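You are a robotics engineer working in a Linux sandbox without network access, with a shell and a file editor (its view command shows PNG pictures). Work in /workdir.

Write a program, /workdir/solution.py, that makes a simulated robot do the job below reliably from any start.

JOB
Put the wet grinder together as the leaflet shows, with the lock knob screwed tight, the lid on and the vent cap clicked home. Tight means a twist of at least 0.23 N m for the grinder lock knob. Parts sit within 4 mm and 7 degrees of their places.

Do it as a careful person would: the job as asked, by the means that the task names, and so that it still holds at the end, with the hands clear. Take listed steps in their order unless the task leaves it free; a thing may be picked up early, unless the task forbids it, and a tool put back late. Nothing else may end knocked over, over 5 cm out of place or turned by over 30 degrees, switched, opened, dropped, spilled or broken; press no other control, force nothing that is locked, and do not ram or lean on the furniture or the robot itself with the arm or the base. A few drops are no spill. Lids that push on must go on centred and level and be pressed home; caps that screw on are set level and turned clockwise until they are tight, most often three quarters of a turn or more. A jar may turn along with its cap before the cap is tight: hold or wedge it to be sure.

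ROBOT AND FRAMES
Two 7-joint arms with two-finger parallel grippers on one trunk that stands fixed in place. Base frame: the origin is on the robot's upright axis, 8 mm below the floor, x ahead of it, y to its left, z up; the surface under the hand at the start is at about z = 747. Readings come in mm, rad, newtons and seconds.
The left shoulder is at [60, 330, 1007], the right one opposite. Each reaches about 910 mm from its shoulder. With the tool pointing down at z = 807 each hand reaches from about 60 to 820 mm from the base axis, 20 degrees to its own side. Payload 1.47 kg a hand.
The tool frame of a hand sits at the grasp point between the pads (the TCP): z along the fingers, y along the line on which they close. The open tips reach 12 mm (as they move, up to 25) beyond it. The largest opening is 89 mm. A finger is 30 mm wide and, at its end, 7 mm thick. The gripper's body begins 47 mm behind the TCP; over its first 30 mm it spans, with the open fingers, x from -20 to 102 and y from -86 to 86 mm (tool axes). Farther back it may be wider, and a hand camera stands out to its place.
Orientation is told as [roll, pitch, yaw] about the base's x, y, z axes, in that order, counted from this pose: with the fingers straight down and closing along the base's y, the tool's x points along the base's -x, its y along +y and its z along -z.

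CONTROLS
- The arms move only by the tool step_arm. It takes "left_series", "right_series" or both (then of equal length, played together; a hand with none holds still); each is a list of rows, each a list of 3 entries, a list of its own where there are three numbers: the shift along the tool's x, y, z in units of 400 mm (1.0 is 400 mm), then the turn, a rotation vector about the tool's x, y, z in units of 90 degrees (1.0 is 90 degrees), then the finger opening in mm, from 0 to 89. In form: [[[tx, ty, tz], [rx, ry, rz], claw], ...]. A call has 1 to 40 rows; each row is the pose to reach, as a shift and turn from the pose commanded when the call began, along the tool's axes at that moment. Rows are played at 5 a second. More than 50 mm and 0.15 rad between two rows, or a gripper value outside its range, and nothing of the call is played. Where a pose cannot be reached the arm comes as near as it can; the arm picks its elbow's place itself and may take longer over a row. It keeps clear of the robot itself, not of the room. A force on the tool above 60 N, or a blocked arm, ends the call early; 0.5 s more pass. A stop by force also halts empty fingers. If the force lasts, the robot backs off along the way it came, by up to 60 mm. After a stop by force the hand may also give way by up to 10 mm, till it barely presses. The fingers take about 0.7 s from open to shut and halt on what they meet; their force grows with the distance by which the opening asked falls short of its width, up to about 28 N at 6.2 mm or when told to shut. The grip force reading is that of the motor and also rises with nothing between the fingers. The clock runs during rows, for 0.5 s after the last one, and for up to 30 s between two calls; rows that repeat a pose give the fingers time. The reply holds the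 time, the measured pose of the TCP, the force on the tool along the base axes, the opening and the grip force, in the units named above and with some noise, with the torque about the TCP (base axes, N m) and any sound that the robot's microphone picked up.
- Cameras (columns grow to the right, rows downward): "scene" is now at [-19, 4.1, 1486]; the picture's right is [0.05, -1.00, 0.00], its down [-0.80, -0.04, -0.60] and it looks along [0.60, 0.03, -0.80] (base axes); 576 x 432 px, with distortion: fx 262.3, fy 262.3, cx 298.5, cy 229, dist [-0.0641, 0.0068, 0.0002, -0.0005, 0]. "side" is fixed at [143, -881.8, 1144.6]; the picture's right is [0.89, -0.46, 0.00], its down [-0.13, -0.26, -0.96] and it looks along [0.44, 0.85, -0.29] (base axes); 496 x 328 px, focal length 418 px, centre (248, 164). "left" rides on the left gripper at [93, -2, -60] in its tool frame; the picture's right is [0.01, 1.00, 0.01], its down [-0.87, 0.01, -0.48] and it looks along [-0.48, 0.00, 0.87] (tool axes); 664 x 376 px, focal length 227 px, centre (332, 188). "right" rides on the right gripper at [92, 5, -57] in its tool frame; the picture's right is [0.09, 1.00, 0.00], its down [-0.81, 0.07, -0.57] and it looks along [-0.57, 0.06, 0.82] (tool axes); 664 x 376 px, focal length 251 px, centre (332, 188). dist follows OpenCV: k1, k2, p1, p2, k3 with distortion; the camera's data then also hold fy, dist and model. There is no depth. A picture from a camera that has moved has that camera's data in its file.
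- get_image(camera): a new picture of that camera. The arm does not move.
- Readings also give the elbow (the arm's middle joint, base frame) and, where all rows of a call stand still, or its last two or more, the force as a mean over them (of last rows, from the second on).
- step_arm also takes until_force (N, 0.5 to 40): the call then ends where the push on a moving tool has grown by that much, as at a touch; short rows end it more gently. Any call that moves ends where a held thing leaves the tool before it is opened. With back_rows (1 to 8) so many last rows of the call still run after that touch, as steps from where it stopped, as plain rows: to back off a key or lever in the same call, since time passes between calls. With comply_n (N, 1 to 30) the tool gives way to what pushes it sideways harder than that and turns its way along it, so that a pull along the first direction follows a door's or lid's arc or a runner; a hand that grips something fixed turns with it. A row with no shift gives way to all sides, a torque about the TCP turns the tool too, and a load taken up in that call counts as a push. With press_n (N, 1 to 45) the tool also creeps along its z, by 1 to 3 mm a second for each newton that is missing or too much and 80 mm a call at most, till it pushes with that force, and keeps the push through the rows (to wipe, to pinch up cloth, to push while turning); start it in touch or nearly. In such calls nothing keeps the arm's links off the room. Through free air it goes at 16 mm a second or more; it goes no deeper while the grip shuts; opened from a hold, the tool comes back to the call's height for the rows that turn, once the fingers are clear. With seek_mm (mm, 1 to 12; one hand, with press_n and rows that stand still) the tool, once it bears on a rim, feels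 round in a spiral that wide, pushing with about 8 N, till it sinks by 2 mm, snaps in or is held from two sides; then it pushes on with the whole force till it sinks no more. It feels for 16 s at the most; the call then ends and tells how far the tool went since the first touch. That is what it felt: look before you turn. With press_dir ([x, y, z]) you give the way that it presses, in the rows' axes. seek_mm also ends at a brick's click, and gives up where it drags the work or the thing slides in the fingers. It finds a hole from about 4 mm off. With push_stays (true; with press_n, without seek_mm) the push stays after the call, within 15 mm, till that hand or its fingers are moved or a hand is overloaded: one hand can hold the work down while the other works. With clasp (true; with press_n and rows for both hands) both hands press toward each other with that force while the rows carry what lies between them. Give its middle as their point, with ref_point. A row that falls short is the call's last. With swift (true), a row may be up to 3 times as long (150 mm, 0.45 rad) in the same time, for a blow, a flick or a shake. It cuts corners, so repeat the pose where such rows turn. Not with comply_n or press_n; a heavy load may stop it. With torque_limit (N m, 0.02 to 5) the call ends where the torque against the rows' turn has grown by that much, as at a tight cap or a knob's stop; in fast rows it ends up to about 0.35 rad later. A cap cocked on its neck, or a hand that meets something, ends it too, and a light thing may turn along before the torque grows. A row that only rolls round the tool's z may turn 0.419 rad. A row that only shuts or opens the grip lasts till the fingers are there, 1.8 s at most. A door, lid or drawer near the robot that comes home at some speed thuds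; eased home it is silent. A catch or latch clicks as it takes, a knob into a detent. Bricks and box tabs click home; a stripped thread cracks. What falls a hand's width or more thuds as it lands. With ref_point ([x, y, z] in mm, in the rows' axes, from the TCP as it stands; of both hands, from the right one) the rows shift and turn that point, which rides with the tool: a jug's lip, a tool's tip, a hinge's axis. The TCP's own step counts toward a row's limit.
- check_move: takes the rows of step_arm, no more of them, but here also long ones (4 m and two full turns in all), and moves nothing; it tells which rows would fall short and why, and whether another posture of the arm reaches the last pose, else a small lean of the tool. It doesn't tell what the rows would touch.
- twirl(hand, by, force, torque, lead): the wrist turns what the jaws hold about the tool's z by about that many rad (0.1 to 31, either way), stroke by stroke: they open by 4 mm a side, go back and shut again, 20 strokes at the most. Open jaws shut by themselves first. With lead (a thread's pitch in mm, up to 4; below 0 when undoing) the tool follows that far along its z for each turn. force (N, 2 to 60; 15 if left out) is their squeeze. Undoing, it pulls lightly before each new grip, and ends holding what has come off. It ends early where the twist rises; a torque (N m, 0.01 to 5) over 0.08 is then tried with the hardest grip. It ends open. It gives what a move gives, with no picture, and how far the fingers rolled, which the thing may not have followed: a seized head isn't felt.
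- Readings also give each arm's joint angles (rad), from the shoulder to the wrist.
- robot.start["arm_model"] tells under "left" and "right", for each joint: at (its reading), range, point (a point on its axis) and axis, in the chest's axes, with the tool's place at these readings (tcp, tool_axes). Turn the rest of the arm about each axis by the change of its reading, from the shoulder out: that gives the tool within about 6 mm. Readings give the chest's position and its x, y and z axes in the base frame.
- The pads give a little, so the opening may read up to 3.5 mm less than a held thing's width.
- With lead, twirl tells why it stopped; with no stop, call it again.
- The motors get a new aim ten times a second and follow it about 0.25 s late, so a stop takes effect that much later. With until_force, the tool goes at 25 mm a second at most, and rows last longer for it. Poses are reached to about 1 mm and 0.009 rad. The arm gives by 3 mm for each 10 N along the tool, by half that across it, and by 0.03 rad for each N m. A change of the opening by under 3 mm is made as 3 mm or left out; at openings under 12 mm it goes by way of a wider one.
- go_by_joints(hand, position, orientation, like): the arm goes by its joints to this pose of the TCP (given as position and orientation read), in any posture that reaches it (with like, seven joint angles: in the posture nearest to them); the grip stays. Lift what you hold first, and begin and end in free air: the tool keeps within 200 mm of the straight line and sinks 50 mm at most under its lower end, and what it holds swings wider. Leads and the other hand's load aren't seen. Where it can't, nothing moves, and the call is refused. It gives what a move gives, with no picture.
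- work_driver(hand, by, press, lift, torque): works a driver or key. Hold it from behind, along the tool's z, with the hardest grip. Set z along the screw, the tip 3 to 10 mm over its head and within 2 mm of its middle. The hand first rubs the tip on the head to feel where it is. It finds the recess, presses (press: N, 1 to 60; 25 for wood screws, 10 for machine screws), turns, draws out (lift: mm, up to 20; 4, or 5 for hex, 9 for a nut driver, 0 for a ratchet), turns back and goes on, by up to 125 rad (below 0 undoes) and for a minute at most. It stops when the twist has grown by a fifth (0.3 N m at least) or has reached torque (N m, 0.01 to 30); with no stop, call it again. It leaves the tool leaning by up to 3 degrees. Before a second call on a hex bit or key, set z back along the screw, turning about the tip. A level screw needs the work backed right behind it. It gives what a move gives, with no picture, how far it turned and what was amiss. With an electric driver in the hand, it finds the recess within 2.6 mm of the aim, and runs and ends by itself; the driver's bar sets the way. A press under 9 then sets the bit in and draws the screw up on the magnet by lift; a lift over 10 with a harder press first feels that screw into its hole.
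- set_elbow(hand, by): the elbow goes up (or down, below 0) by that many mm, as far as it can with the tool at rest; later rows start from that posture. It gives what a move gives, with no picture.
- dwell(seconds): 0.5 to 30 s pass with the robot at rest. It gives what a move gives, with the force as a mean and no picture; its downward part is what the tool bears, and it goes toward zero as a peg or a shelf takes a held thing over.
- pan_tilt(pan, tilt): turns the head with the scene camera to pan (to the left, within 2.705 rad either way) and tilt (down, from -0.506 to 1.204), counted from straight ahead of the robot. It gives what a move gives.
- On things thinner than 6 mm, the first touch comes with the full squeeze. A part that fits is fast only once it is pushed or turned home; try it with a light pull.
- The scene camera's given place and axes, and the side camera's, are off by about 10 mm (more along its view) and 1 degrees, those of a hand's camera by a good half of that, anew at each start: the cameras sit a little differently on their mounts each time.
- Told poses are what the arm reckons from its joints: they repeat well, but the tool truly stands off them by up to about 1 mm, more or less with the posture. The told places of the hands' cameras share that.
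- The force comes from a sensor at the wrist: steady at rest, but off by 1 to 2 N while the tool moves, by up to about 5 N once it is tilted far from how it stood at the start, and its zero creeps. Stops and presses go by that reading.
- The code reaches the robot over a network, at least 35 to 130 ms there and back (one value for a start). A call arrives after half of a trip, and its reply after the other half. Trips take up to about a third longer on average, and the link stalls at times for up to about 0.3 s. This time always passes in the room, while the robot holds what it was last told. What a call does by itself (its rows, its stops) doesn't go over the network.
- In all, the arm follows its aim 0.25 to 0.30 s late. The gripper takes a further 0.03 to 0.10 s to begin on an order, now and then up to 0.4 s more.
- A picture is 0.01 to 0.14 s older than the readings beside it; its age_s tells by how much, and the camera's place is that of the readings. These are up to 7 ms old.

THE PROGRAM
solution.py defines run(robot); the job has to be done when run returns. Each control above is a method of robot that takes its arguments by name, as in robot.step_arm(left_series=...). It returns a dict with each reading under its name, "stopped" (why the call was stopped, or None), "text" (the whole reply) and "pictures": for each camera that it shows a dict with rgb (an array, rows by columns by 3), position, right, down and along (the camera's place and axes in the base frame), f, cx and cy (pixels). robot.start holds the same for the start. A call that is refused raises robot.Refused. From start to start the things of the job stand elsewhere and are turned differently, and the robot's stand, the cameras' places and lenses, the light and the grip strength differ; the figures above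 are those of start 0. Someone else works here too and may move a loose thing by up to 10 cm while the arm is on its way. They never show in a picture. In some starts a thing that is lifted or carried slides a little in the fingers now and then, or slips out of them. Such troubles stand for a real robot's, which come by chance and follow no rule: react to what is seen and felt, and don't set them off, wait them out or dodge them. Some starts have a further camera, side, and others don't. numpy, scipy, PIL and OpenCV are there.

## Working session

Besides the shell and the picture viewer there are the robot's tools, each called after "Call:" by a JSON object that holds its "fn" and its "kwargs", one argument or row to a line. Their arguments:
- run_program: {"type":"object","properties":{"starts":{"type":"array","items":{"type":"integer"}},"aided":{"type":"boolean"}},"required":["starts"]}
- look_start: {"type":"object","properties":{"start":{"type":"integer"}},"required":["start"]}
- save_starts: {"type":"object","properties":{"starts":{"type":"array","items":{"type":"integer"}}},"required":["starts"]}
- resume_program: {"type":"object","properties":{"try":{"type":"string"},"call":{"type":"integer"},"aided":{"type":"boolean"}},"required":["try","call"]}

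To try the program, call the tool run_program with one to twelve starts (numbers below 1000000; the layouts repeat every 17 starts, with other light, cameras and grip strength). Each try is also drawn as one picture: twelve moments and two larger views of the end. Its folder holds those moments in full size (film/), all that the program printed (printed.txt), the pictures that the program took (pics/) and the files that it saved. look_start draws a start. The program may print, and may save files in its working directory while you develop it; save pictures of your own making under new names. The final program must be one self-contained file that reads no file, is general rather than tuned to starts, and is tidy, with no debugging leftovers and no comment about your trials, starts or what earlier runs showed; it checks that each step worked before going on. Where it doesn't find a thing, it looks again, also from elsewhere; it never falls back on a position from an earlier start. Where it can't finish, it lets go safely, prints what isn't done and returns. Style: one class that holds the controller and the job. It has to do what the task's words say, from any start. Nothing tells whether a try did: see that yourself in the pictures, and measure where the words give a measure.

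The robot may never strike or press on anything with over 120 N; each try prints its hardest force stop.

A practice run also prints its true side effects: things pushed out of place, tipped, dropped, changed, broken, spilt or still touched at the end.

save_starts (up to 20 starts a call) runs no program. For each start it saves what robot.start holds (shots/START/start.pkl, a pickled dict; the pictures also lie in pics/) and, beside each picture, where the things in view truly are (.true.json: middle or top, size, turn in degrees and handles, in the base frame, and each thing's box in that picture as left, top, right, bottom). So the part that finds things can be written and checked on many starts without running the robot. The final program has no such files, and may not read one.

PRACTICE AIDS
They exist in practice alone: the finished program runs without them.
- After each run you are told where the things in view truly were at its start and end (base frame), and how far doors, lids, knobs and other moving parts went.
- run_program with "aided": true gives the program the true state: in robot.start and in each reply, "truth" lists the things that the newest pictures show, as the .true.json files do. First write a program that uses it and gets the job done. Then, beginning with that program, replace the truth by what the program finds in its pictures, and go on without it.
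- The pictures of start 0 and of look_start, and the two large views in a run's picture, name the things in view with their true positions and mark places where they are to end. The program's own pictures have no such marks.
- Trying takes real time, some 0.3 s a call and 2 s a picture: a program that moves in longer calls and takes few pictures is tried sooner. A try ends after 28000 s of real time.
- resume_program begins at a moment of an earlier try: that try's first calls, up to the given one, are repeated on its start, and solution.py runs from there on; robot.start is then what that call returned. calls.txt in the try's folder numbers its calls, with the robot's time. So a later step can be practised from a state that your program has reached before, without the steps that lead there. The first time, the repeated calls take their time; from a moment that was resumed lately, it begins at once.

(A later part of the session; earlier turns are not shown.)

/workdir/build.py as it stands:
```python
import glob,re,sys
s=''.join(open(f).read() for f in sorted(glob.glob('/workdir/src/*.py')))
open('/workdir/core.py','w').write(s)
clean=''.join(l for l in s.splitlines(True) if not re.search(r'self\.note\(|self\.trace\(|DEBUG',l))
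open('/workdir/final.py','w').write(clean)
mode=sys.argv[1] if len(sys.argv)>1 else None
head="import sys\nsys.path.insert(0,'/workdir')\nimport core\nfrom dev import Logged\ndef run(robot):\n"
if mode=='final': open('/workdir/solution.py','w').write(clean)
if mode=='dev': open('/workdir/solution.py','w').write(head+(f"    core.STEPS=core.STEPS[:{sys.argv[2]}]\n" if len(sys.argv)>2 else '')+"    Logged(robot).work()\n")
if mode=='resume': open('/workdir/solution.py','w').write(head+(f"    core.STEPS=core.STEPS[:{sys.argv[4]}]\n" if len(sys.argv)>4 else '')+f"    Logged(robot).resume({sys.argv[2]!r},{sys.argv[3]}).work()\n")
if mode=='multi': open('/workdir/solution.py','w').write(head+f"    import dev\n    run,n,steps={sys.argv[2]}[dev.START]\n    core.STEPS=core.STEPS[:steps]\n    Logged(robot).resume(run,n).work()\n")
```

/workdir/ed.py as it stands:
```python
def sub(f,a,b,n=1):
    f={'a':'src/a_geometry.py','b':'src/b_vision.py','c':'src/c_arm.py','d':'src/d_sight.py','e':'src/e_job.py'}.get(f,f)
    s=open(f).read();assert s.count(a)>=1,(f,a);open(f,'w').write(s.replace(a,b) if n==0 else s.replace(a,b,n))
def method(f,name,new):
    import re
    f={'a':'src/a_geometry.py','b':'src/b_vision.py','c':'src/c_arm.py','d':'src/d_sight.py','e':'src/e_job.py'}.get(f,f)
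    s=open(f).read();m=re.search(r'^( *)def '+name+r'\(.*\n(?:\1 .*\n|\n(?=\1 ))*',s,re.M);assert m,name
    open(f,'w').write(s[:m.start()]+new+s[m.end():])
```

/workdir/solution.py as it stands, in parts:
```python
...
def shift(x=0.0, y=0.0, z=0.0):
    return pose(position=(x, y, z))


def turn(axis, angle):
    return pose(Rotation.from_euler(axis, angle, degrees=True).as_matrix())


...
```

View /workdir/v/kk.png

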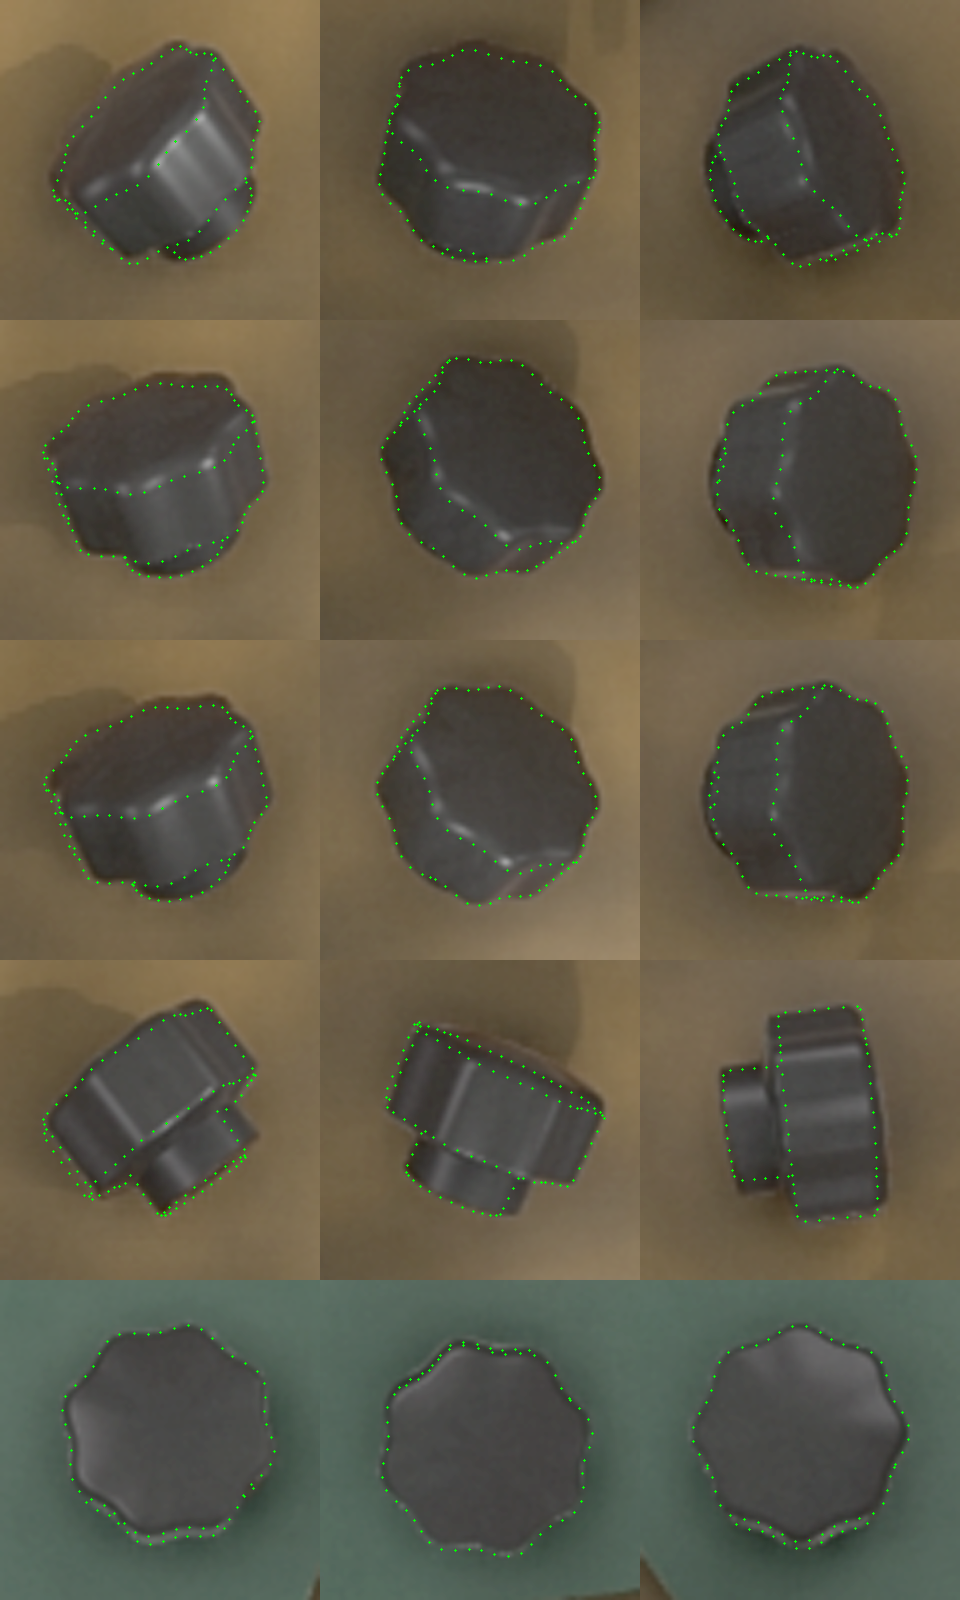

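```bash
cd /workdir && python - <<'EOF'
from ed import sub
sub('d','''            frames = [shift(*spot[:2], ground - lowest) @ turn("z", yaw) @ stance for yaw in range(0, 360, 10)]
''','''            frames = [shift(*spot[:2], ground - lowest) @ turn("z", yaw) @ stance @ turn("z", roll)
                      for yaw in range(0, 360, 10) for roll in ((0, 15, 30) if kind == "knob" else (0,))]
''')
EOF
python build.py final && awk 'length>120' solution.py; grep -n -E "DEBUG|trace|note\(|dev drop|open\(" solution.py; python -m pyflakes solution.py 2>&1 | head; time python t65.py 048_start52 knob 65 75 85 | grep true; timeout 600 python fake.py real 0 2>&1 | tail -2; python build.py final; cp solution.py final_v3.py; head -20 solution.py
```

```text
python3.13: No module named pyflakes
65 true [ 530. -484.  756.] 49 got 49 [-0.4  0.3 -1.3]
75 true [ 522. -490.  756.] 49 got 48 [ 0.9 -0.2 -1.3]
85 true [ 520. -489.  755.] 50 got 49 [ 0.4  0.8 -0.3]
0 [660.   6.] ok [] 0 seaL60 couL45+36 druL40 busL40+21 holL40 stoL0 stoR0 wipL5 wipL15 keeR30 sprR28 colR25 knoL25 stroke135 venR10 lidR30
1 of 1
"""Puts a wet grinder together with two arms and their hand cameras.

Lengths are in mm, angles in degrees, forces in N, and poses are 4 x 4 matrices.
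Sizes of the grinder are nominal: they are multiplied by a scale that is measured.
The grinder's frame has its origin where the shaft's axis meets the work board,
x away from its front, y away from the motor tower and z up. A part's frame sits
in the middle of its bounding box, with z up as it is mounted.
"""
import itertools
from dataclasses import dataclass, field
from functools import lru_cache
from types import SimpleNamespace as Record

import cv2
import numpy as np
from scipy.optimize import least_squares
from scipy.sparse.csgraph import dijkstra
from scipy.spatial.transform import Rotation

HANDS = ("left", "right")
real	0m10.837s
user	0m10.773s
sys	0m0.162s
```

Call:
{"fn": "run_program", "kwargs": {
  "starts": [124,125,126,127,128,129,130,131,132,133,134,135],
  "aided": false
}}

```text
start 124: the simulator could not run this start; take another

start 125: the program ran to its end; ended at 1253 s after 756 calls; force stops 0; side effects: none; picture: runs/049_start125/film.png
truly, at the start (base frame, mm): blue shaft seal middle [360.0, 137.0, 751.0], turned 170.0 degrees; black drive coupling middle [419.0, 357.0, 753.0], turned -43.0 degrees; steel grinder drum middle [584.0, 317.0, 791.0], turned -107.0 degrees; red thrust bush middle [326.0, -84.0, 745.0], turned -170.0 degrees; white stone holder middle [444.0, 188.0, 772.0], turned 106.0 degrees; roller stone middle [438.0, 108.0, 776.0], turned 5.0 degrees; blue batter wiper middle [466.0, -34.0, 776.0], turned -175.0 degrees; roller stone middle [449.0, 35.0, 776.0], turned -172.0 degrees; blue batter wiper middle [475.0, -83.0, 776.0], turned -171.0 degrees; yellow keeper disc middle [529.0, -408.0, 739.0], turned 173.0 degrees; pressure spring middle [550.0, -224.0, 755.0], turned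 101.0 degrees; brass spring collar middle [558.0, -307.0, 750.0], turned -65.0 degrees; clear grinder lid middle [672.0, -263.0, 767.0], turned -176.0 degrees; grinder lock knob middle [512.0, -297.0, 757.0], turned 104.0 degrees; white vent cap middle [407.0, -325.0, 752.0], turned 144.0 degrees; green work board middle [534.0, 3.0, 746.0], turned -82.0 degrees
truly, at the end (base frame, mm): blue shaft seal middle [608.0, 52.0, 802.0], turned 9.0 degrees; black drive coupling middle [608.0, 51.0, 816.0], turned -69.0 degrees; steel grinder drum middle [609.0, 51.0, 871.0], turned -171.0 degrees; red thrust bush middle [608.0, 51.0, 849.0], turned -118.0 degrees; white stone holder middle [608.0, 51.0, 882.0], turned 96.0 degrees; roller stone middle [612.0, 6.0, 874.0], turned 5.0 degrees; blue batter wiper middle [656.0, 56.0, 878.0], turned 6.0 degrees; roller stone middle [602.0, 96.0, 874.0], turned -171.0 degrees; blue batter wiper middle [560.0, 47.0, 878.0], turned -174.0 degrees; yellow keeper disc middle [609.0, 51.0, 914.0], turned -75.0 degrees; pressure spring middle [609.0, 51.0, 929.0], turned 84.0 degrees; brass spring collar middle [609.0, 51.0, 945.0], turned -40.0 degrees; clear grinder lid middle [609.0, 51.0, 931.0], turned 173.0 degrees; grinder lock knob middle [608.0, 52.0, 962.0], turned 57.0 degrees; white vent cap middle [629.0, -92.0, 882.0], turned -167.0 degrees
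Trying again: the drum slipped out of the fingers.
Trying again: the vent is not where it was.
The grinder is put together.

start 126: the program ran to its end; ended at 2241 s after 1119 calls; force stops 0; side effects: none; picture: runs/049_start126/film.png
truly, at the start (base frame, mm): blue shaft seal middle [526.0, 200.0, 761.0], turned 13.0 degrees; black drive coupling middle [479.0, 282.0, 759.0], turned -65.0 degrees; steel grinder drum middle [727.0, 158.0, 804.0], turned 74.0 degrees; red thrust bush middle [389.0, 224.0, 761.0], turned 124.0 degrees; white stone holder middle [511.0, 73.0, 784.0], turned 84.0 degrees; roller stone middle [463.0, 6.0, 788.0], turned -11.0 degrees; blue batter wiper middle [432.0, -182.0, 789.0], turned 169.0 degrees; roller stone middle [441.0, -103.0, 788.0], turned 169.0 degrees; blue batter wiper middle [423.0, -216.0, 789.0], turned 160.0 degrees; yellow keeper disc middle [316.0, -243.0, 761.0], turned 107.0 degrees; pressure spring middle [303.0, -342.0, 766.0], turned 54.0 degrees; brass spring collar middle [302.0, -507.0, 761.0], turned 108.0 degrees; clear grinder lid middle [565.0, -457.0, 778.0], turned -171.0 degrees; grinder lock knob middle [312.0, -409.0, 768.0], turned 93.0 degrees; white vent cap middle [427.0, -335.0, 763.0], turned -60.0 degrees; wet grinder base middle [597.0, -175.0, 870.0], turned -101.0 degrees
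truly, at the end (base frame, mm): blue shaft seal middle [608.0, -127.0, 815.0], turned 34.0 degrees; black drive coupling middle [608.0, -128.0, 830.0], turned 76.0 degrees; steel grinder drum middle [608.0, -126.0, 887.0], turned 94.0 degrees; red thrust bush middle [608.0, -126.0, 865.0], turned 168.0 degrees; white stone holder middle [608.0, -127.0, 899.0], turned 77.0 degrees; roller stone middle [598.0, -174.0, 892.0], turned -11.0 degrees; blue batter wiper middle [658.0, -138.0, 895.0], turned -13.0 degrees; roller stone middle [620.0, -80.0, 891.0], turned 166.0 degrees; blue batter wiper middle [558.0, -115.0, 895.0], turned 167.0 degrees; yellow keeper disc middle [608.0, -126.0, 933.0], turned -163.0 degrees; pressure spring middle [609.0, -126.0, 949.0], turned -156.0 degrees; brass spring collar middle [609.0, -127.0, 966.0], turned -86.0 degrees; clear grinder lid middle [608.0, -127.0, 951.0], turned -56.0 degrees; grinder lock knob middle [608.0, -127.0, 984.0], turned -50.0 degrees; white vent cap middle [578.0, -277.0, 900.0], turned -132.0 degrees; green checked napkin middle [458.0, -753.0, 761.0], its own corners [[561.0, -799.0, 744.0], [560.0, -697.0, 744.0], [371.0, -726.0, 744.0], [453.0, -870.0, 747.0]], 29% lying open
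Trying again: the wiper is not where it was.
Trying again: the fingers met something at the wiper.
Trying again: the fingers missed the wiper.
Trying again: the fingers missed the wiper.
Trying again: the fingers missed the wiper.
Trying again: the fingers missed the wiper.
The grinder is put together.

start 127: the program ran to its end; ended at 1239 s after 747 calls; force stops 0; side effects: none; picture: runs/049_start127/film.png
truly, at the start (base frame, mm): blue shaft seal middle [472.0, 290.0, 751.0], turned -126.0 degrees; black drive coupling middle [560.0, 437.0, 742.0], turned -31.0 degrees; steel grinder drum middle [757.0, 333.0, 794.0], turned 48.0 degrees; red thrust bush middle [457.0, 412.0, 751.0], turned 157.0 degrees; white stone holder middle [416.0, 241.0, 774.0], turned -171.0 degrees; roller stone middle [505.0, 158.0, 778.0], turned -7.0 degrees; blue batter wiper middle [494.0, -20.0, 778.0], turned 171.0 degrees; roller stone middle [492.0, 74.0, 778.0], turned -179.0 degrees; blue batter wiper middle [480.0, -82.0, 779.0], turned 173.0 degrees; yellow keeper disc middle [355.0, -324.0, 751.0], turned 110.0 degrees; pressure spring middle [359.0, -123.0, 756.0], turned 0.0 degrees; brass spring collar middle [350.0, -241.0, 751.0], turned -3.0 degrees; clear grinder lid middle [625.0, -315.0, 768.0], turned 137.0 degrees; grinder lock knob middle [456.0, -262.0, 758.0], turned 124.0 degrees; white vent cap middle [467.0, -382.0, 753.0], turned 155.0 degrees; wet grinder base middle [652.0, -15.0, 861.0], turned -97.0 degrees
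truly, at the end (base frame, mm): blue shaft seal middle [659.0, 35.0, 806.0], turned -85.0 degrees; black drive coupling middle [659.0, 35.0, 821.0], turned 128.0 degrees; steel grinder drum middle [659.0, 34.0, 878.0], turned -20.0 degrees; red thrust bush middle [659.0, 34.0, 855.0], turned -60.0 degrees; white stone holder middle [659.0, 35.0, 890.0], turned 82.0 degrees; roller stone middle [664.0, 83.0, 882.0], turned 174.0 degrees; blue batter wiper middle [608.0, 42.0, 886.0], turned 172.0 degrees; roller stone middle [652.0, -13.0, 882.0], turned -7.0 degrees; blue batter wiper middle [710.0, 27.0, 886.0], turned -8.0 degrees; yellow keeper disc middle [659.0, 35.0, 924.0], turned -19.0 degrees; pressure spring middle [660.0, 35.0, 941.0], turned -102.0 degrees; brass spring collar middle [659.0, 35.0, 957.0], turned -103.0 degrees; clear grinder lid middle [659.0, 33.0, 942.0], turned 114.0 degrees; grinder lock knob middle [659.0, 35.0, 975.0], turned 110.0 degrees; white vent cap middle [639.0, -118.0, 891.0], turned 146.0 degrees; green checked napkin middle [552.0, -601.0, 751.0], its own corners [[657.0, -640.0, 734.0], [650.0, -538.0, 734.0], [463.0, -580.0, 734.0], [555.0, -717.0, 736.0]], 29% lying open
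The grinder is put together.

start 128: the program ran to its end; ended at 1294 s after 755 calls; force stops 0; side effects: none; picture: runs/049_start128/film.png
truly, at the start (base frame, mm): blue shaft seal middle [462.0, 280.0, 753.0], turned 138.0 degrees; black drive coupling middle [389.0, -335.0, 756.0], turned 59.0 degrees; steel grinder drum middle [611.0, 253.0, 795.0], turned 95.0 degrees; red thrust bush middle [312.0, 81.0, 753.0], turned 115.0 degrees; white stone holder middle [347.0, 225.0, 775.0], turned -27.0 degrees; roller stone middle [430.0, 152.0, 779.0], turned -2.0 degrees; blue batter wiper middle [421.0, -12.0, 780.0], turned -166.0 degrees; roller stone middle [426.0, 49.0, 779.0], turned 174.0 degrees; blue batter wiper middle [429.0, -82.0, 780.0], turned 178.0 degrees; yellow keeper disc middle [400.0, -146.0, 753.0], turned 117.0 degrees; pressure spring middle [333.0, -270.0, 758.0], turned 87.0 degrees; brass spring collar middle [325.0, -187.0, 753.0], turned -17.0 degrees; clear grinder lid middle [577.0, -315.0, 770.0], turned -44.0 degrees; grinder lock knob middle [324.0, -118.0, 760.0], turned 167.0 degrees; white vent cap middle [438.0, 383.0, 755.0], turned 152.0 degrees; wet grinder base middle [588.0, -1.0, 860.0], turned -92.0 degrees
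truly, at the end (base frame, mm): black drive coupling middle [592.0, 46.0, 820.0], turned -105.0 degrees; steel grinder drum middle [593.0, 47.0, 876.0], turned 88.0 degrees; red thrust bush middle [593.0, 46.0, 854.0], turned -77.0 degrees; white stone holder middle [592.0, 46.0, 888.0], turned 88.0 degrees; roller stone middle [590.0, -1.0, 880.0], turned 177.0 degrees; blue batter wiper middle [642.0, 45.0, 883.0], turned -2.0 degrees; roller stone middle [592.0, 94.0, 880.0], turned -180.0 degrees; blue batter wiper middle [542.0, 48.0, 884.0], turned 178.0 degrees; yellow keeper disc middle [593.0, 47.0, 921.0], turned -21.0 degrees; pressure spring middle [594.0, 47.0, 937.0], turned -9.0 degrees; brass spring collar middle [593.0, 48.0, 952.0], turned 114.0 degrees; clear grinder lid middle [593.0, 47.0, 938.0], turned 51.0 degrees; grinder lock knob middle [592.0, 47.0, 970.0], turned 59.0 degrees; white vent cap middle [585.0, -102.0, 888.0], turned 48.0 degrees; green checked napkin middle [547.0, -594.0, 754.0], its own corners [[655.0, -623.0, 736.0], [638.0, -522.0, 736.0], [456.0, -582.0, 736.0], [560.0, -710.0, 739.0]], 29% lying open
Trying again: the lid slipped out of the fingers.
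The grinder is put together.

start 129: the program ran to its end; ended at 1196 s after 708 calls; force stops 0; side effects: none; picture: runs/049_start129/film.png
truly, at the start (base frame, mm): blue shaft seal middle [302.0, 205.0, 762.0], turned -155.0 degrees; black drive coupling middle [368.0, -168.0, 765.0], turned -25.0 degrees; steel grinder drum middle [571.0, 429.0, 804.0], turned 91.0 degrees; red thrust bush middle [320.0, 284.0, 762.0], turned -28.0 degrees; white stone holder middle [427.0, 360.0, 785.0], turned -83.0 degrees; roller stone middle [415.0, 229.0, 788.0], turned 3.0 degrees; blue batter wiper middle [431.0, 39.0, 790.0], turned -177.0 degrees; roller stone middle [418.0, 134.0, 789.0], turned 7.0 degrees; blue batter wiper middle [436.0, 2.0, 789.0], turned -178.0 degrees; yellow keeper disc middle [463.0, -108.0, 761.0], turned -167.0 degrees; pressure spring middle [435.0, -258.0, 767.0], turned 164.0 degrees; brass spring collar middle [376.0, -88.0, 761.0], turned -15.0 degrees; clear grinder lid middle [625.0, -256.0, 779.0], turned -149.0 degrees; grinder lock knob middle [553.0, -131.0, 769.0], turned 133.0 degrees; white vent cap middle [375.0, 449.0, 764.0], turned 54.0 degrees; wet grinder base middle [589.0, 87.0, 871.0], turned -87.0 degrees
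truly, at the end (base frame, mm): blue shaft seal middle [587.0, 136.0, 816.0], turned -175.0 degrees; black drive coupling middle [588.0, 136.0, 831.0], turned -72.0 degrees; steel grinder drum middle [587.0, 137.0, 888.0], turned -120.0 degrees; red thrust bush middle [588.0, 136.0, 865.0], turned -26.0 degrees; white stone holder middle [587.0, 136.0, 900.0], turned 97.0 degrees; roller stone middle [582.0, 184.0, 892.0], turned -175.0 degrees; blue batter wiper middle [638.0, 143.0, 896.0], turned 7.0 degrees; roller stone middle [593.0, 88.0, 892.0], turned -174.0 degrees; blue batter wiper middle [537.0, 130.0, 895.0], turned -173.0 degrees; yellow keeper disc middle [587.0, 137.0, 934.0], turned 167.0 degrees; pressure spring middle [588.0, 137.0, 950.0], turned 116.0 degrees; brass spring collar middle [587.0, 137.0, 966.0], turned -32.0 degrees; clear grinder lid middle [588.0, 135.0, 951.0], turned -146.0 degrees; grinder lock knob middle [587.0, 136.0, 984.0], turned 33.0 degrees; white vent cap middle [595.0, -17.0, 900.0], turned -92.0 degrees; green checked napkin middle [598.0, -508.0, 762.0], its own corners [[708.0, -527.0, 745.0], [683.0, -428.0, 745.0], [507.0, -503.0, 745.0], [621.0, -622.0, 747.0]], 29% lying open
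The grinder is put together.

start 130: the program ran to its end; ended at 1098 s after 658 calls; force stops 0; side effects: none; picture: runs/049_start130/film.png
truly, at the start (base frame, mm): blue shaft seal middle [395.0, 284.0, 752.0], turned 13.0 degrees; black drive coupling middle [384.0, 158.0, 755.0], turned 57.0 degrees; steel grinder drum middle [631.0, 385.0, 793.0], turned 174.0 degrees; red thrust bush middle [353.0, 75.0, 752.0], turned -115.0 degrees; white stone holder middle [474.0, 289.0, 774.0], turned -128.0 degrees; roller stone middle [463.0, 161.0, 777.0], turned 2.0 degrees; blue batter wiper middle [471.0, -2.0, 778.0], turned 179.0 degrees; roller stone middle [466.0, 60.0, 778.0], turned -173.0 degrees; blue batter wiper middle [477.0, -70.0, 779.0], turned -178.0 degrees; yellow keeper disc middle [352.0, -278.0, 749.0], turned 21.0 degrees; pressure spring middle [469.0, -153.0, 757.0], turned -87.0 degrees; brass spring collar middle [415.0, -155.0, 752.0], turned -109.0 degrees; clear grinder lid middle [670.0, -310.0, 768.0], turned -43.0 degrees; grinder lock knob middle [493.0, -185.0, 759.0], turned 103.0 degrees; white vent cap middle [433.0, -345.0, 754.0], turned -3.0 degrees; green work board middle [548.0, 28.0, 747.0], turned -88.0 degrees
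truly, at the end (base frame, mm): blue shaft seal middle [628.0, 69.0, 804.0], turned -10.0 degrees; black drive coupling middle [627.0, 69.0, 818.0], turned -101.0 degrees; steel grinder drum middle [627.0, 69.0, 873.0], turned -32.0 degrees; red thrust bush middle [627.0, 69.0, 851.0], turned 6.0 degrees; white stone holder middle [628.0, 69.0, 885.0], turned -89.0 degrees; roller stone middle [630.0, 22.0, 877.0], turned 2.0 degrees; blue batter wiper middle [677.0, 69.0, 880.0], turned 1.0 degrees; roller stone middle [628.0, 115.0, 877.0], turned -180.0 degrees; blue batter wiper middle [579.0, 68.0, 881.0], turned -179.0 degrees; yellow keeper disc middle [628.0, 68.0, 917.0], turned 156.0 degrees; pressure spring middle [628.0, 69.0, 933.0], turned 176.0 degrees; brass spring collar middle [628.0, 69.0, 948.0], turned 163.0 degrees; clear grinder lid middle [629.0, 69.0, 934.0], turned -54.0 degrees; grinder lock knob middle [628.0, 69.0, 966.0], turned -154.0 degrees; white vent cap middle [633.0, -78.0, 885.0], turned 89.0 degrees
The grinder is put together.

start 131: the program ran to its end; ended at 1314 s after 790 calls; force stops 0; side effects: none; picture: runs/049_start131/film.png
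truly, at the start (base frame, mm): blue shaft seal middle [443.0, 231.0, 748.0], turned -118.0 degrees; black drive coupling middle [298.0, 352.0, 751.0], turned -101.0 degrees; steel grinder drum middle [593.0, 277.0, 790.0], turned 21.0 degrees; red thrust bush middle [416.0, 438.0, 736.0], turned -11.0 degrees; white stone holder middle [299.0, 53.0, 770.0], turned -4.0 degrees; roller stone middle [407.0, 145.0, 774.0], turned 6.0 degrees; blue batter wiper middle [433.0, -40.0, 775.0], turned -174.0 degrees; roller stone middle [417.0, 53.0, 774.0], turned -174.0 degrees; blue batter wiper middle [438.0, -88.0, 775.0], turned -174.0 degrees; yellow keeper disc middle [374.0, -170.0, 748.0], turned -95.0 degrees; pressure spring middle [346.0, -255.0, 753.0], turned 135.0 degrees; brass spring collar middle [369.0, -326.0, 748.0], turned 11.0 degrees; clear grinder lid middle [630.0, -351.0, 765.0], turned -123.0 degrees; grinder lock knob middle [446.0, -397.0, 745.0], turned 162.0 degrees; white vent cap middle [472.0, -260.0, 750.0], turned -101.0 degrees; wet grinder base middle [586.0, 15.0, 855.0], turned -84.0 degrees
truly, at the end (base frame, mm): black drive coupling middle [580.0, 63.0, 816.0], turned -146.0 degrees; steel grinder drum middle [580.0, 63.0, 872.0], turned 15.0 degrees; red thrust bush middle [581.0, 63.0, 849.0], turned 100.0 degrees; white stone holder middle [581.0, 64.0, 883.0], turned -84.0 degrees; roller stone middle [586.0, 16.0, 876.0], turned 8.0 degrees; blue batter wiper middle [631.0, 69.0, 879.0], turned 6.0 degrees; roller stone middle [576.0, 110.0, 876.0], turned -175.0 degrees; blue batter wiper middle [531.0, 58.0, 879.0], turned -174.0 degrees; yellow keeper disc middle [580.0, 63.0, 917.0], turned 136.0 degrees; pressure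 spring middle [580.0, 63.0, 932.0], turned 97.0 degrees; brass spring collar middle [581.0, 63.0, 948.0], turned 150.0 degrees; clear grinder lid middle [580.0, 64.0, 934.0], turned -44.0 degrees; grinder lock knob middle [581.0, 63.0, 966.0], turned -103.0 degrees; white vent cap middle [596.0, -86.0, 884.0], turned -142.0 degrees
Trying again: the spring is not where it was.
The grinder is put together.

start 132: the program ran to its end; ended at 1293 s after 846 calls; force stops 0; side effects: none; picture: runs/049_start132/film.png
truly, at the start (base frame, mm): blue shaft seal middle [380.0, 314.0, 762.0], turned 87.0 degrees; black drive coupling middle [466.0, 263.0, 765.0], turned 68.0 degrees; steel grinder drum middle [611.0, 318.0, 802.0], turned -26.0 degrees; red thrust bush middle [360.0, 95.0, 751.0], turned 55.0 degrees; white stone holder middle [429.0, 414.0, 772.0], turned 178.0 degrees; roller stone middle [495.0, 128.0, 787.0], turned 3.0 degrees; blue batter wiper middle [533.0, -55.0, 787.0], turned -164.0 degrees; roller stone middle [507.0, 57.0, 787.0], turned -171.0 degrees; blue batter wiper middle [538.0, -87.0, 787.0], turned -172.0 degrees; yellow keeper disc middle [545.0, -142.0, 762.0], turned -88.0 degrees; pressure spring middle [443.0, -108.0, 767.0], turned -17.0 degrees; brass spring collar middle [444.0, -316.0, 758.0], turned 10.0 degrees; clear grinder lid middle [728.0, -236.0, 778.0], turned 173.0 degrees; grinder lock knob middle [605.0, -246.0, 768.0], turned -104.0 degrees; white vent cap middle [511.0, -395.0, 753.0], turned -175.0 degrees; green work board middle [591.0, 27.0, 757.0], turned -81.0 degrees
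truly, at the end (base frame, mm): blue shaft seal middle [663.0, 77.0, 813.0], turned -128.0 degrees; black drive coupling middle [662.0, 77.0, 826.0], turned -112.0 degrees; steel grinder drum middle [663.0, 76.0, 880.0], turned -125.0 degrees; red thrust bush middle [663.0, 76.0, 859.0], turned 144.0 degrees; white stone holder middle [663.0, 77.0, 891.0], turned -82.0 degrees; roller stone middle [669.0, 31.0, 884.0], turned 9.0 degrees; blue batter wiper middle [710.0, 83.0, 887.0], turned 8.0 degrees; roller stone middle [657.0, 122.0, 884.0], turned -171.0 degrees; blue batter wiper middle [616.0, 70.0, 887.0], turned -172.0 degrees; yellow keeper disc middle [663.0, 75.0, 923.0], turned 174.0 degrees; pressure spring middle [663.0, 75.0, 938.0], turned -96.0 degrees; brass spring collar middle [663.0, 76.0, 953.0], turned -117.0 degrees; clear grinder lid middle [664.0, 76.0, 939.0], turned 172.0 degrees; grinder lock knob middle [663.0, 76.0, 970.0], turned -23.0 degrees; white vent cap middle [686.0, -65.0, 891.0], turned -107.0 degrees
The grinder is put together.

start 133: the program ran to its end; ended at 1250 s after 733 calls; force stops 0; side effects: none; picture: runs/049_start133/film.png
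truly, at the start (base frame, mm): blue shaft seal middle [294.0, 254.0, 766.0], turned 0.0 degrees; black drive coupling middle [396.0, 449.0, 764.0], turned -27.0 degrees; steel grinder drum middle [571.0, 365.0, 809.0], turned -147.0 degrees; red thrust bush middle [406.0, 370.0, 766.0], turned -6.0 degrees; white stone holder middle [315.0, 141.0, 789.0], turned 63.0 degrees; roller stone middle [415.0, 187.0, 793.0], turned 8.0 degrees; blue batter wiper middle [426.0, 16.0, 793.0], turned -164.0 degrees; roller stone middle [425.0, 87.0, 793.0], turned -175.0 degrees; blue batter wiper middle [425.0, -73.0, 793.0], turned -175.0 degrees; yellow keeper disc middle [456.0, -207.0, 766.0], turned 157.0 degrees; pressure spring middle [474.0, -308.0, 771.0], turned -59.0 degrees; brass spring collar middle [437.0, -391.0, 754.0], turned 150.0 degrees; clear grinder lid middle [625.0, -246.0, 783.0], turned -61.0 degrees; grinder lock knob middle [357.0, -278.0, 773.0], turned 104.0 degrees; white vent cap middle [382.0, -190.0, 768.0], turned 131.0 degrees; green work board middle [511.0, 48.0, 761.0], turned -85.0 degrees
truly, at the end (base frame, mm): black drive coupling middle [592.0, 96.0, 835.0], turned 111.0 degrees; steel grinder drum middle [593.0, 96.0, 892.0], turned 6.0 degrees; red thrust bush middle [592.0, 96.0, 869.0], turned 119.0 degrees; white stone holder middle [592.0, 95.0, 903.0], turned 94.0 degrees; roller stone middle [594.0, 47.0, 896.0], turned -178.0 degrees; blue batter wiper middle [642.0, 99.0, 899.0], turned 4.0 degrees; roller stone middle [589.0, 143.0, 896.0], turned -176.0 degrees; blue batter wiper middle [541.0, 92.0, 899.0], turned -176.0 degrees; yellow keeper disc middle [592.0, 96.0, 937.0], turned 44.0 degrees; pressure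 spring middle [593.0, 96.0, 953.0], turned -109.0 degrees; brass spring collar middle [592.0, 96.0, 969.0], turned -71.0 degrees; clear grinder lid middle [593.0, 96.0, 954.0], turned -70.0 degrees; grinder lock knob middle [592.0, 95.0, 987.0], turned -70.0 degrees; white vent cap middle [606.0, -56.0, 904.0], turned -148.0 degrees; green checked napkin middle [628.0, -548.0, 767.0], its own corners [[739.0, -562.0, 749.0], [710.0, -465.0, 749.0], [537.0, -547.0, 749.0], [656.0, -661.0, 752.0]], 29% lying open
Trying again: the holder is not where it was.
The grinder is put together.

start 134: the program ran to its end; ended at 1726 s after 879 calls; force stops 0; side effects: none; picture: runs/049_start134/film.png
truly, at the start (base frame, mm): blue shaft seal middle [521.0, 341.0, 750.0], turned 158.0 degrees; black drive coupling middle [511.0, 200.0, 752.0], turned 130.0 degrees; steel grinder drum middle [772.0, 288.0, 790.0], turned 80.0 degrees; red thrust bush middle [453.0, 145.0, 750.0], turned -162.0 degrees; white stone holder middle [447.0, 62.0, 771.0], turned 152.0 degrees; roller stone middle [561.0, 112.0, 775.0], turned -7.0 degrees; blue batter wiper middle [539.0, -83.0, 776.0], turned 180.0 degrees; roller stone middle [549.0, 22.0, 775.0], turned 173.0 degrees; blue batter wiper middle [537.0, -143.0, 776.0], turned 159.0 degrees; yellow keeper disc middle [409.0, -323.0, 749.0], turned -6.0 degrees; pressure spring middle [686.0, -248.0, 754.0], turned 11.0 degrees; brass spring collar middle [639.0, -221.0, 749.0], turned 89.0 degrees; clear grinder lid middle [653.0, -410.0, 766.0], turned -108.0 degrees; grinder lock knob middle [491.0, -287.0, 756.0], turned -162.0 degrees; white vent cap middle [486.0, -195.0, 751.0], turned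 -79.0 degrees; wet grinder base middle [702.0, -52.0, 854.0], turned -97.0 degrees
truly, at the end (base frame, mm): blue shaft seal middle [708.0, -5.0, 802.0], turned -62.0 degrees; black drive coupling middle [708.0, -5.0, 816.0], turned -67.0 degrees; steel grinder drum middle [709.0, -5.0, 871.0], turned 160.0 degrees; red thrust bush middle [708.0, -6.0, 849.0], turned -50.0 degrees; white stone holder middle [709.0, -5.0, 882.0], turned 81.0 degrees; roller stone middle [703.0, -51.0, 875.0], turned -5.0 degrees; blue batter wiper middle [660.0, 2.0, 878.0], turned 171.0 degrees; roller stone middle [715.0, 41.0, 875.0], turned 173.0 degrees; blue batter wiper middle [757.0, -12.0, 878.0], turned -9.0 degrees; yellow keeper disc middle [709.0, -5.0, 914.0], turned -123.0 degrees; pressure spring middle [709.0, -5.0, 930.0], turned -59.0 degrees; brass spring collar middle [708.0, -6.0, 946.0], turned 14.0 degrees; clear grinder lid middle [709.0, -5.0, 931.0], turned -113.0 degrees; grinder lock knob middle [708.0, -5.0, 963.0], turned -97.0 degrees; white vent cap middle [690.0, -151.0, 883.0], turned -42.0 degrees
Trying again: the wiper is not where it was.
Trying again: there is no hold on the wiper.
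Trying again: the fingers met something at the wiper.
Trying again: the fingers met something at the wiper.
The grinder is put together.

start 135: the program ran to its end; ended at 1263 s after 754 calls; force stops 0; side effects: none; picture: runs/049_start135/film.png
truly, at the start (base frame, mm): blue shaft seal middle [549.0, 237.0, 758.0], turned -29.0 degrees; black drive coupling middle [385.0, 394.0, 757.0], turned 163.0 degrees; steel grinder drum middle [669.0, 294.0, 799.0], turned 45.0 degrees; red thrust bush middle [406.0, 279.0, 758.0], turned -42.0 degrees; white stone holder middle [576.0, 475.0, 768.0], turned 90.0 degrees; roller stone middle [498.0, 189.0, 784.0], turned -3.0 degrees; blue batter wiper middle [484.0, -4.0, 784.0], turned 179.0 degrees; roller stone middle [490.0, 105.0, 784.0], turned 175.0 degrees; blue batter wiper middle [484.0, -36.0, 785.0], turned 175.0 degrees; yellow keeper disc middle [492.0, -112.0, 757.0], turned -155.0 degrees; pressure spring middle [609.0, -145.0, 763.0], turned -102.0 degrees; brass spring collar middle [373.0, -186.0, 757.0], turned -26.0 degrees; clear grinder lid middle [608.0, -316.0, 774.0], turned -38.0 degrees; grinder lock knob middle [451.0, -188.0, 764.0], turned 83.0 degrees; white vent cap middle [410.0, -282.0, 760.0], turned 154.0 degrees; wet grinder base middle [647.0, 36.0, 864.0], turned -95.0 degrees
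truly, at the end (base frame, mm): blue shaft seal middle [654.0, 85.0, 810.0], turned 174.0 degrees; black drive coupling middle [653.0, 85.0, 825.0], turned 10.0 degrees; steel grinder drum middle [654.0, 85.0, 880.0], turned 56.0 degrees; red thrust bush middle [655.0, 85.0, 858.0], turned -20.0 degrees; white stone holder middle [654.0, 84.0, 892.0], turned 84.0 degrees; roller stone middle [659.0, 131.0, 884.0], turned -6.0 degrees; blue batter wiper middle [604.0, 89.0, 888.0], turned 174.0 degrees; roller stone middle [649.0, 37.0, 884.0], turned -6.0 degrees; blue batter wiper middle [703.0, 79.0, 888.0], turned -6.0 degrees; yellow keeper disc middle [653.0, 85.0, 925.0], turned -113.0 degrees; pressure spring middle [654.0, 85.0, 941.0], turned -135.0 degrees; brass spring collar middle [654.0, 85.0, 956.0], turned -108.0 degrees; clear grinder lid middle [655.0, 85.0, 942.0], turned 64.0 degrees; grinder lock knob middle [654.0, 85.0, 974.0], turned 97.0 degrees; white vent cap middle [639.0, -64.0, 892.0], turned -102.0 degrees; green checked napkin middle [573.0, -554.0, 759.0], its own corners [[680.0, -589.0, 741.0], [669.0, -488.0, 741.0], [484.0, -537.0, 741.0], [580.0, -671.0, 744.0]], 29% lying open
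Trying again: the seal is not where it was.
The grinder is put together.
```

View /workdir/runs/049_start126/film.png

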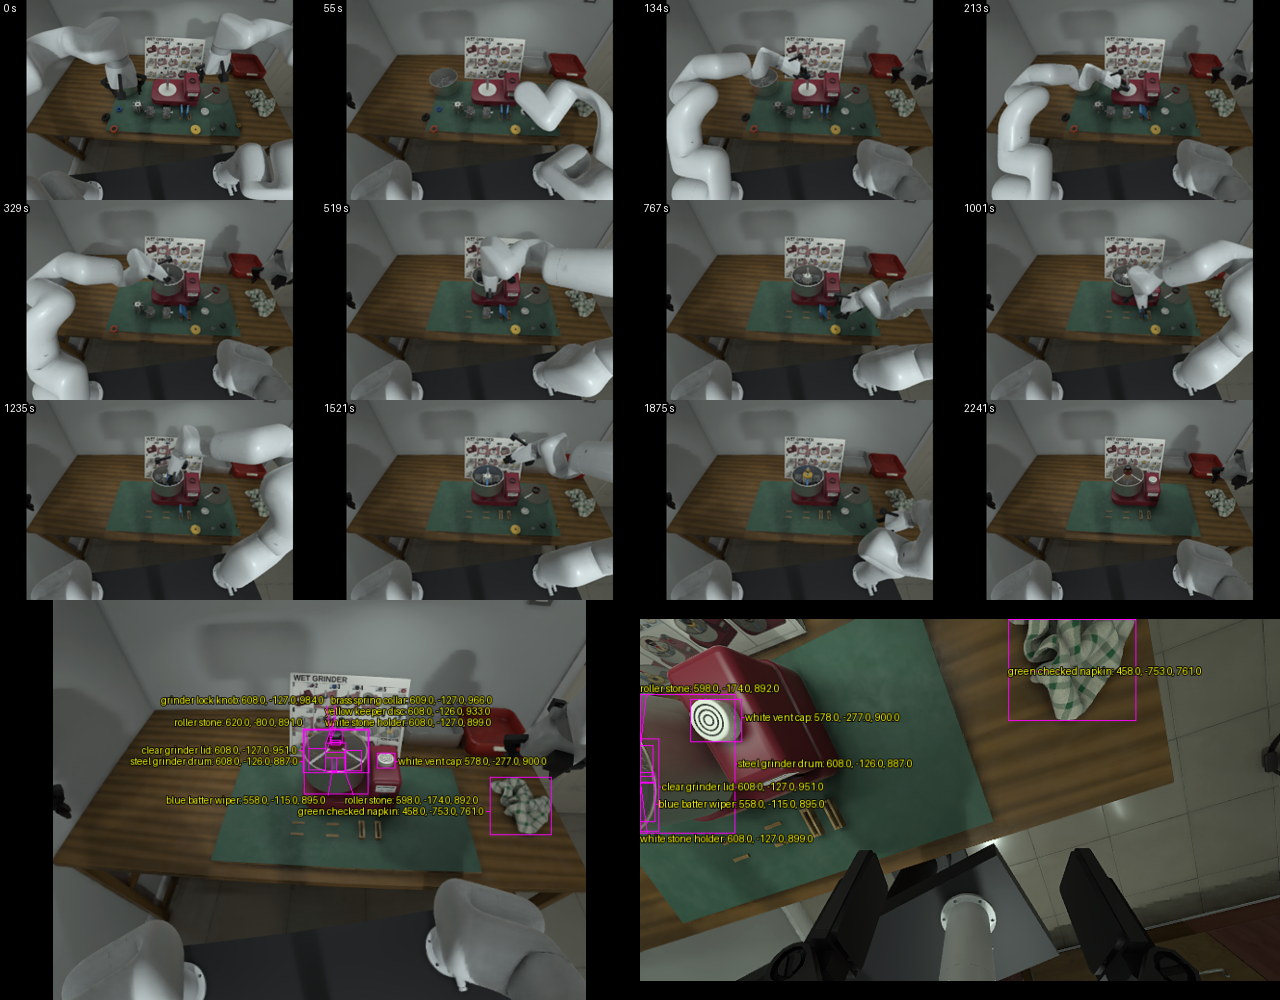

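View /workdir/runs/049_start125/film.png

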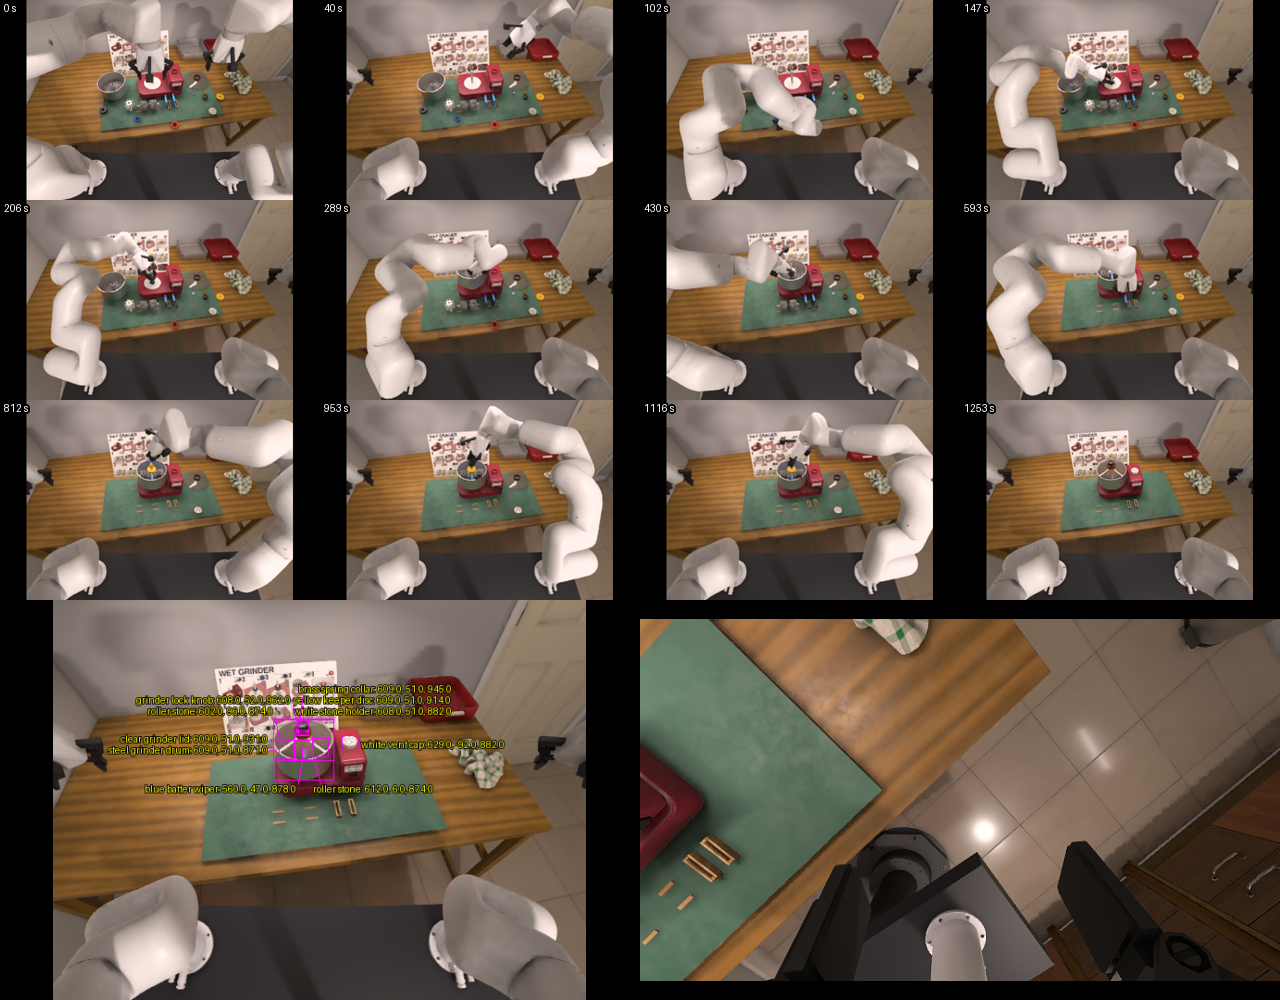

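```bash
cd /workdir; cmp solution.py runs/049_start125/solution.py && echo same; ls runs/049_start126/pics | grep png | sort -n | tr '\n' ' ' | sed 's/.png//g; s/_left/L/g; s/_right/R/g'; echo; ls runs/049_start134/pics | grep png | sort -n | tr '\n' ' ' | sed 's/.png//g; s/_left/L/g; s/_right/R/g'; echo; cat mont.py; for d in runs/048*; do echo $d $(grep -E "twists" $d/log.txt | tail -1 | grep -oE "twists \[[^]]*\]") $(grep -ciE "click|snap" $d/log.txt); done
```

```text
same
000L 000R 000_scene 000_side 006L 010L 015L 018L 022L 025L 030R 034R 039R 042R 046R 050R 056L 060L 071L 109L 113L 141L 146L 150L 160L 180L 185L 189L 199L 223L 228L 231L 239L 256L 260L 263L 273L 294L 301R 304R 315R 330R 333R 342R 357R 361R 365R 368R 372R 376R 379R 385R 388R 394R 397R 400R 404R 408R 411R 419L 422L 433R 436R 439R 443R 447R 451R 456R 459R 470R 474R 477R 481R 485R 488R 493R 496R 507R 510R 513R 517R 521R 524R 529R 532R 543R 546R 549R 552R 557R 560R 564R 567R 576R 590R 594R 613L 619R 623R 633R 648R 652R 671R 675R 693R 697R 716R 720R 738R 742R 761R 765R 783R 787R 805R 810R 828R 832R 850R 854R 873R 878R 881R 890R 906R 911R 914R 924R 940R 945R 948R 957R 970R 974R 977R 980R 985R 988R 997R 1093R 1102R 1107R 1110R 1119R 1146R 1151R 1155R 1164R 1183R 
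000L 000R 000_scene 000_side 006L 010L 015L 018L 022L 025L 030R 034R 039R 042R 046R 049R 056L 060L 071L 112L 118L 121L 131L 148L 155L 158L 170L 194L 199L 202L 212L 230L 235R 238R 248R 269R 275R 278R 287R 309L 312L 322L 343R 347R 351R 354R 358R 361R 364R 368R 371R 374R 378R 381R 384R 392L 395L 403R 406R 409R 413R 416R 419R 427L 430L 437R 440R 443R 456R 459R 462R 466R 469R 472R 477R 480R 490R 503R 507R 510R 513R 520L 523L 541L 544L 547L 553L 556L 565L 577L 582R 585R 595R 609R 614R 617R 626R 640R 645R 648R 658R 671R 675R 678R 681R 686R 689R 698R 851R 854R 864R 868R 871R 880R 898R 902R 905R 914R 937R 
import sys,cv2,numpy as np,glob,os
def mont(ims,cols,out,labels=None):
    h=max(i.shape[0] for i in ims);w=max(i.shape[1] for i in ims)
    rows=(len(ims)+cols-1)//cols
    M=np.zeros((rows*h,cols*w,3),np.uint8)
    for k,i in enumerate(ims):
        r,c=divmod(k,cols);M[r*h:r*h+i.shape[0],c*w:c*w+i.shape[1]]=i if i.ndim==3 else i[...,None]
        if labels: cv2.putText(M,str(labels[k]),(c*w+3,r*h+14),0,.5,(0,255,255),1)
    cv2.imwrite(out,M)
if __name__=='__main__':
    # out cols scale crop(x0,y0,x1,y1 or -) files
    out,cols,sc,crop=sys.argv[1:5];fs=sys.argv[5:]
    ims=[]
    for f in fs:
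        i=cv2.imread(f)
        if crop!='-':
            a,b,c,d=map(int,crop.split(','));i=i[b:d,a:c]
        ims.append(cv2.resize(i,None,fx=float(sc),fy=float(sc),interpolation=cv2.INTER_CUBIC if float(sc)>=1 else cv2.INTER_AREA))
    mont(ims,int(cols),out,[os.path.basename(f)[:-4] for f in fs])
runs/048_start114 twists [ 0. -0.35 0.37 0.39 0.47 0.43] 1
runs/048_start117 twists [ 0. -0.33 0.24 0.25 0.4 0.41 0.49 0.4 ] 1
runs/048_start119 twists [ 0. -0.34 0.42 0.47] 1
runs/048_start503 twists [ 0. -0.28 0.25 0.4 0.31 0.4 0.44 0.47] 1
runs/048_start506 twists [ 0. -0.56 0.54 0.63] 1
runs/048_start507 twists [ 0. -0.19 0.38 0.32 0.51 0.51] 1
runs/048_start52 twists [ 0. -0.28 0.48 0.57] 1
runs/048_start521 twists [ 0. -0.4 0.61 0.42] 1
runs/048_start533 twists [ 0. -0.34 0.75 0.4 0.48 0.4 0.44 0.8 ] 1
runs/048_start543 twists [ 0. -0.28 0.69 0.79] 1
runs/048_start544 twists [ 0. -0.22 0.6 0.55] 1
runs/048_start557 twists [ 0. -0.26 0.4 0.44 0.46] 1
```

```bash
cd /workdir && P=runs/049_start126/pics; Q=runs/049_start134/pics; python mont.py v/a.png 4 0.9 170,60,500,320 $P/042_right.png $P/357_right.png $P/365_right.png $P/376_right.png $P/388_right.png $P/408_right.png $P/422_left.png $P/447_right.png $P/459_right.png $P/485_right.png $P/532_right.png $P/557_right.png; python mont.py v/b.png 4 0.9 170,60,500,320 $Q/042_right.png $Q/343_right.png $Q/351_right.png $Q/361_right.png $Q/381_right.png $Q/395_left.png $Q/416_right.png $Q/430_left.png $Q/440_right.png $Q/469_right.png $Q/480_right.png $Q/510_right.png; python mont.py v/c.png 4 2.2 200,180,350,300 $(ls runs/049_start126/film/* | head -8) $(ls runs/049_start134/film/* | head -8); ls runs/049_start126/film
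```

```text
00_0s.png
01_55s.png
02_134s.png
03_213s.png
04_329s.png
05_519s.png
06_767s.png
07_1001s.png
08_1235s.png
09_1521s.png
10_1875s.png
11_2241s.png
```

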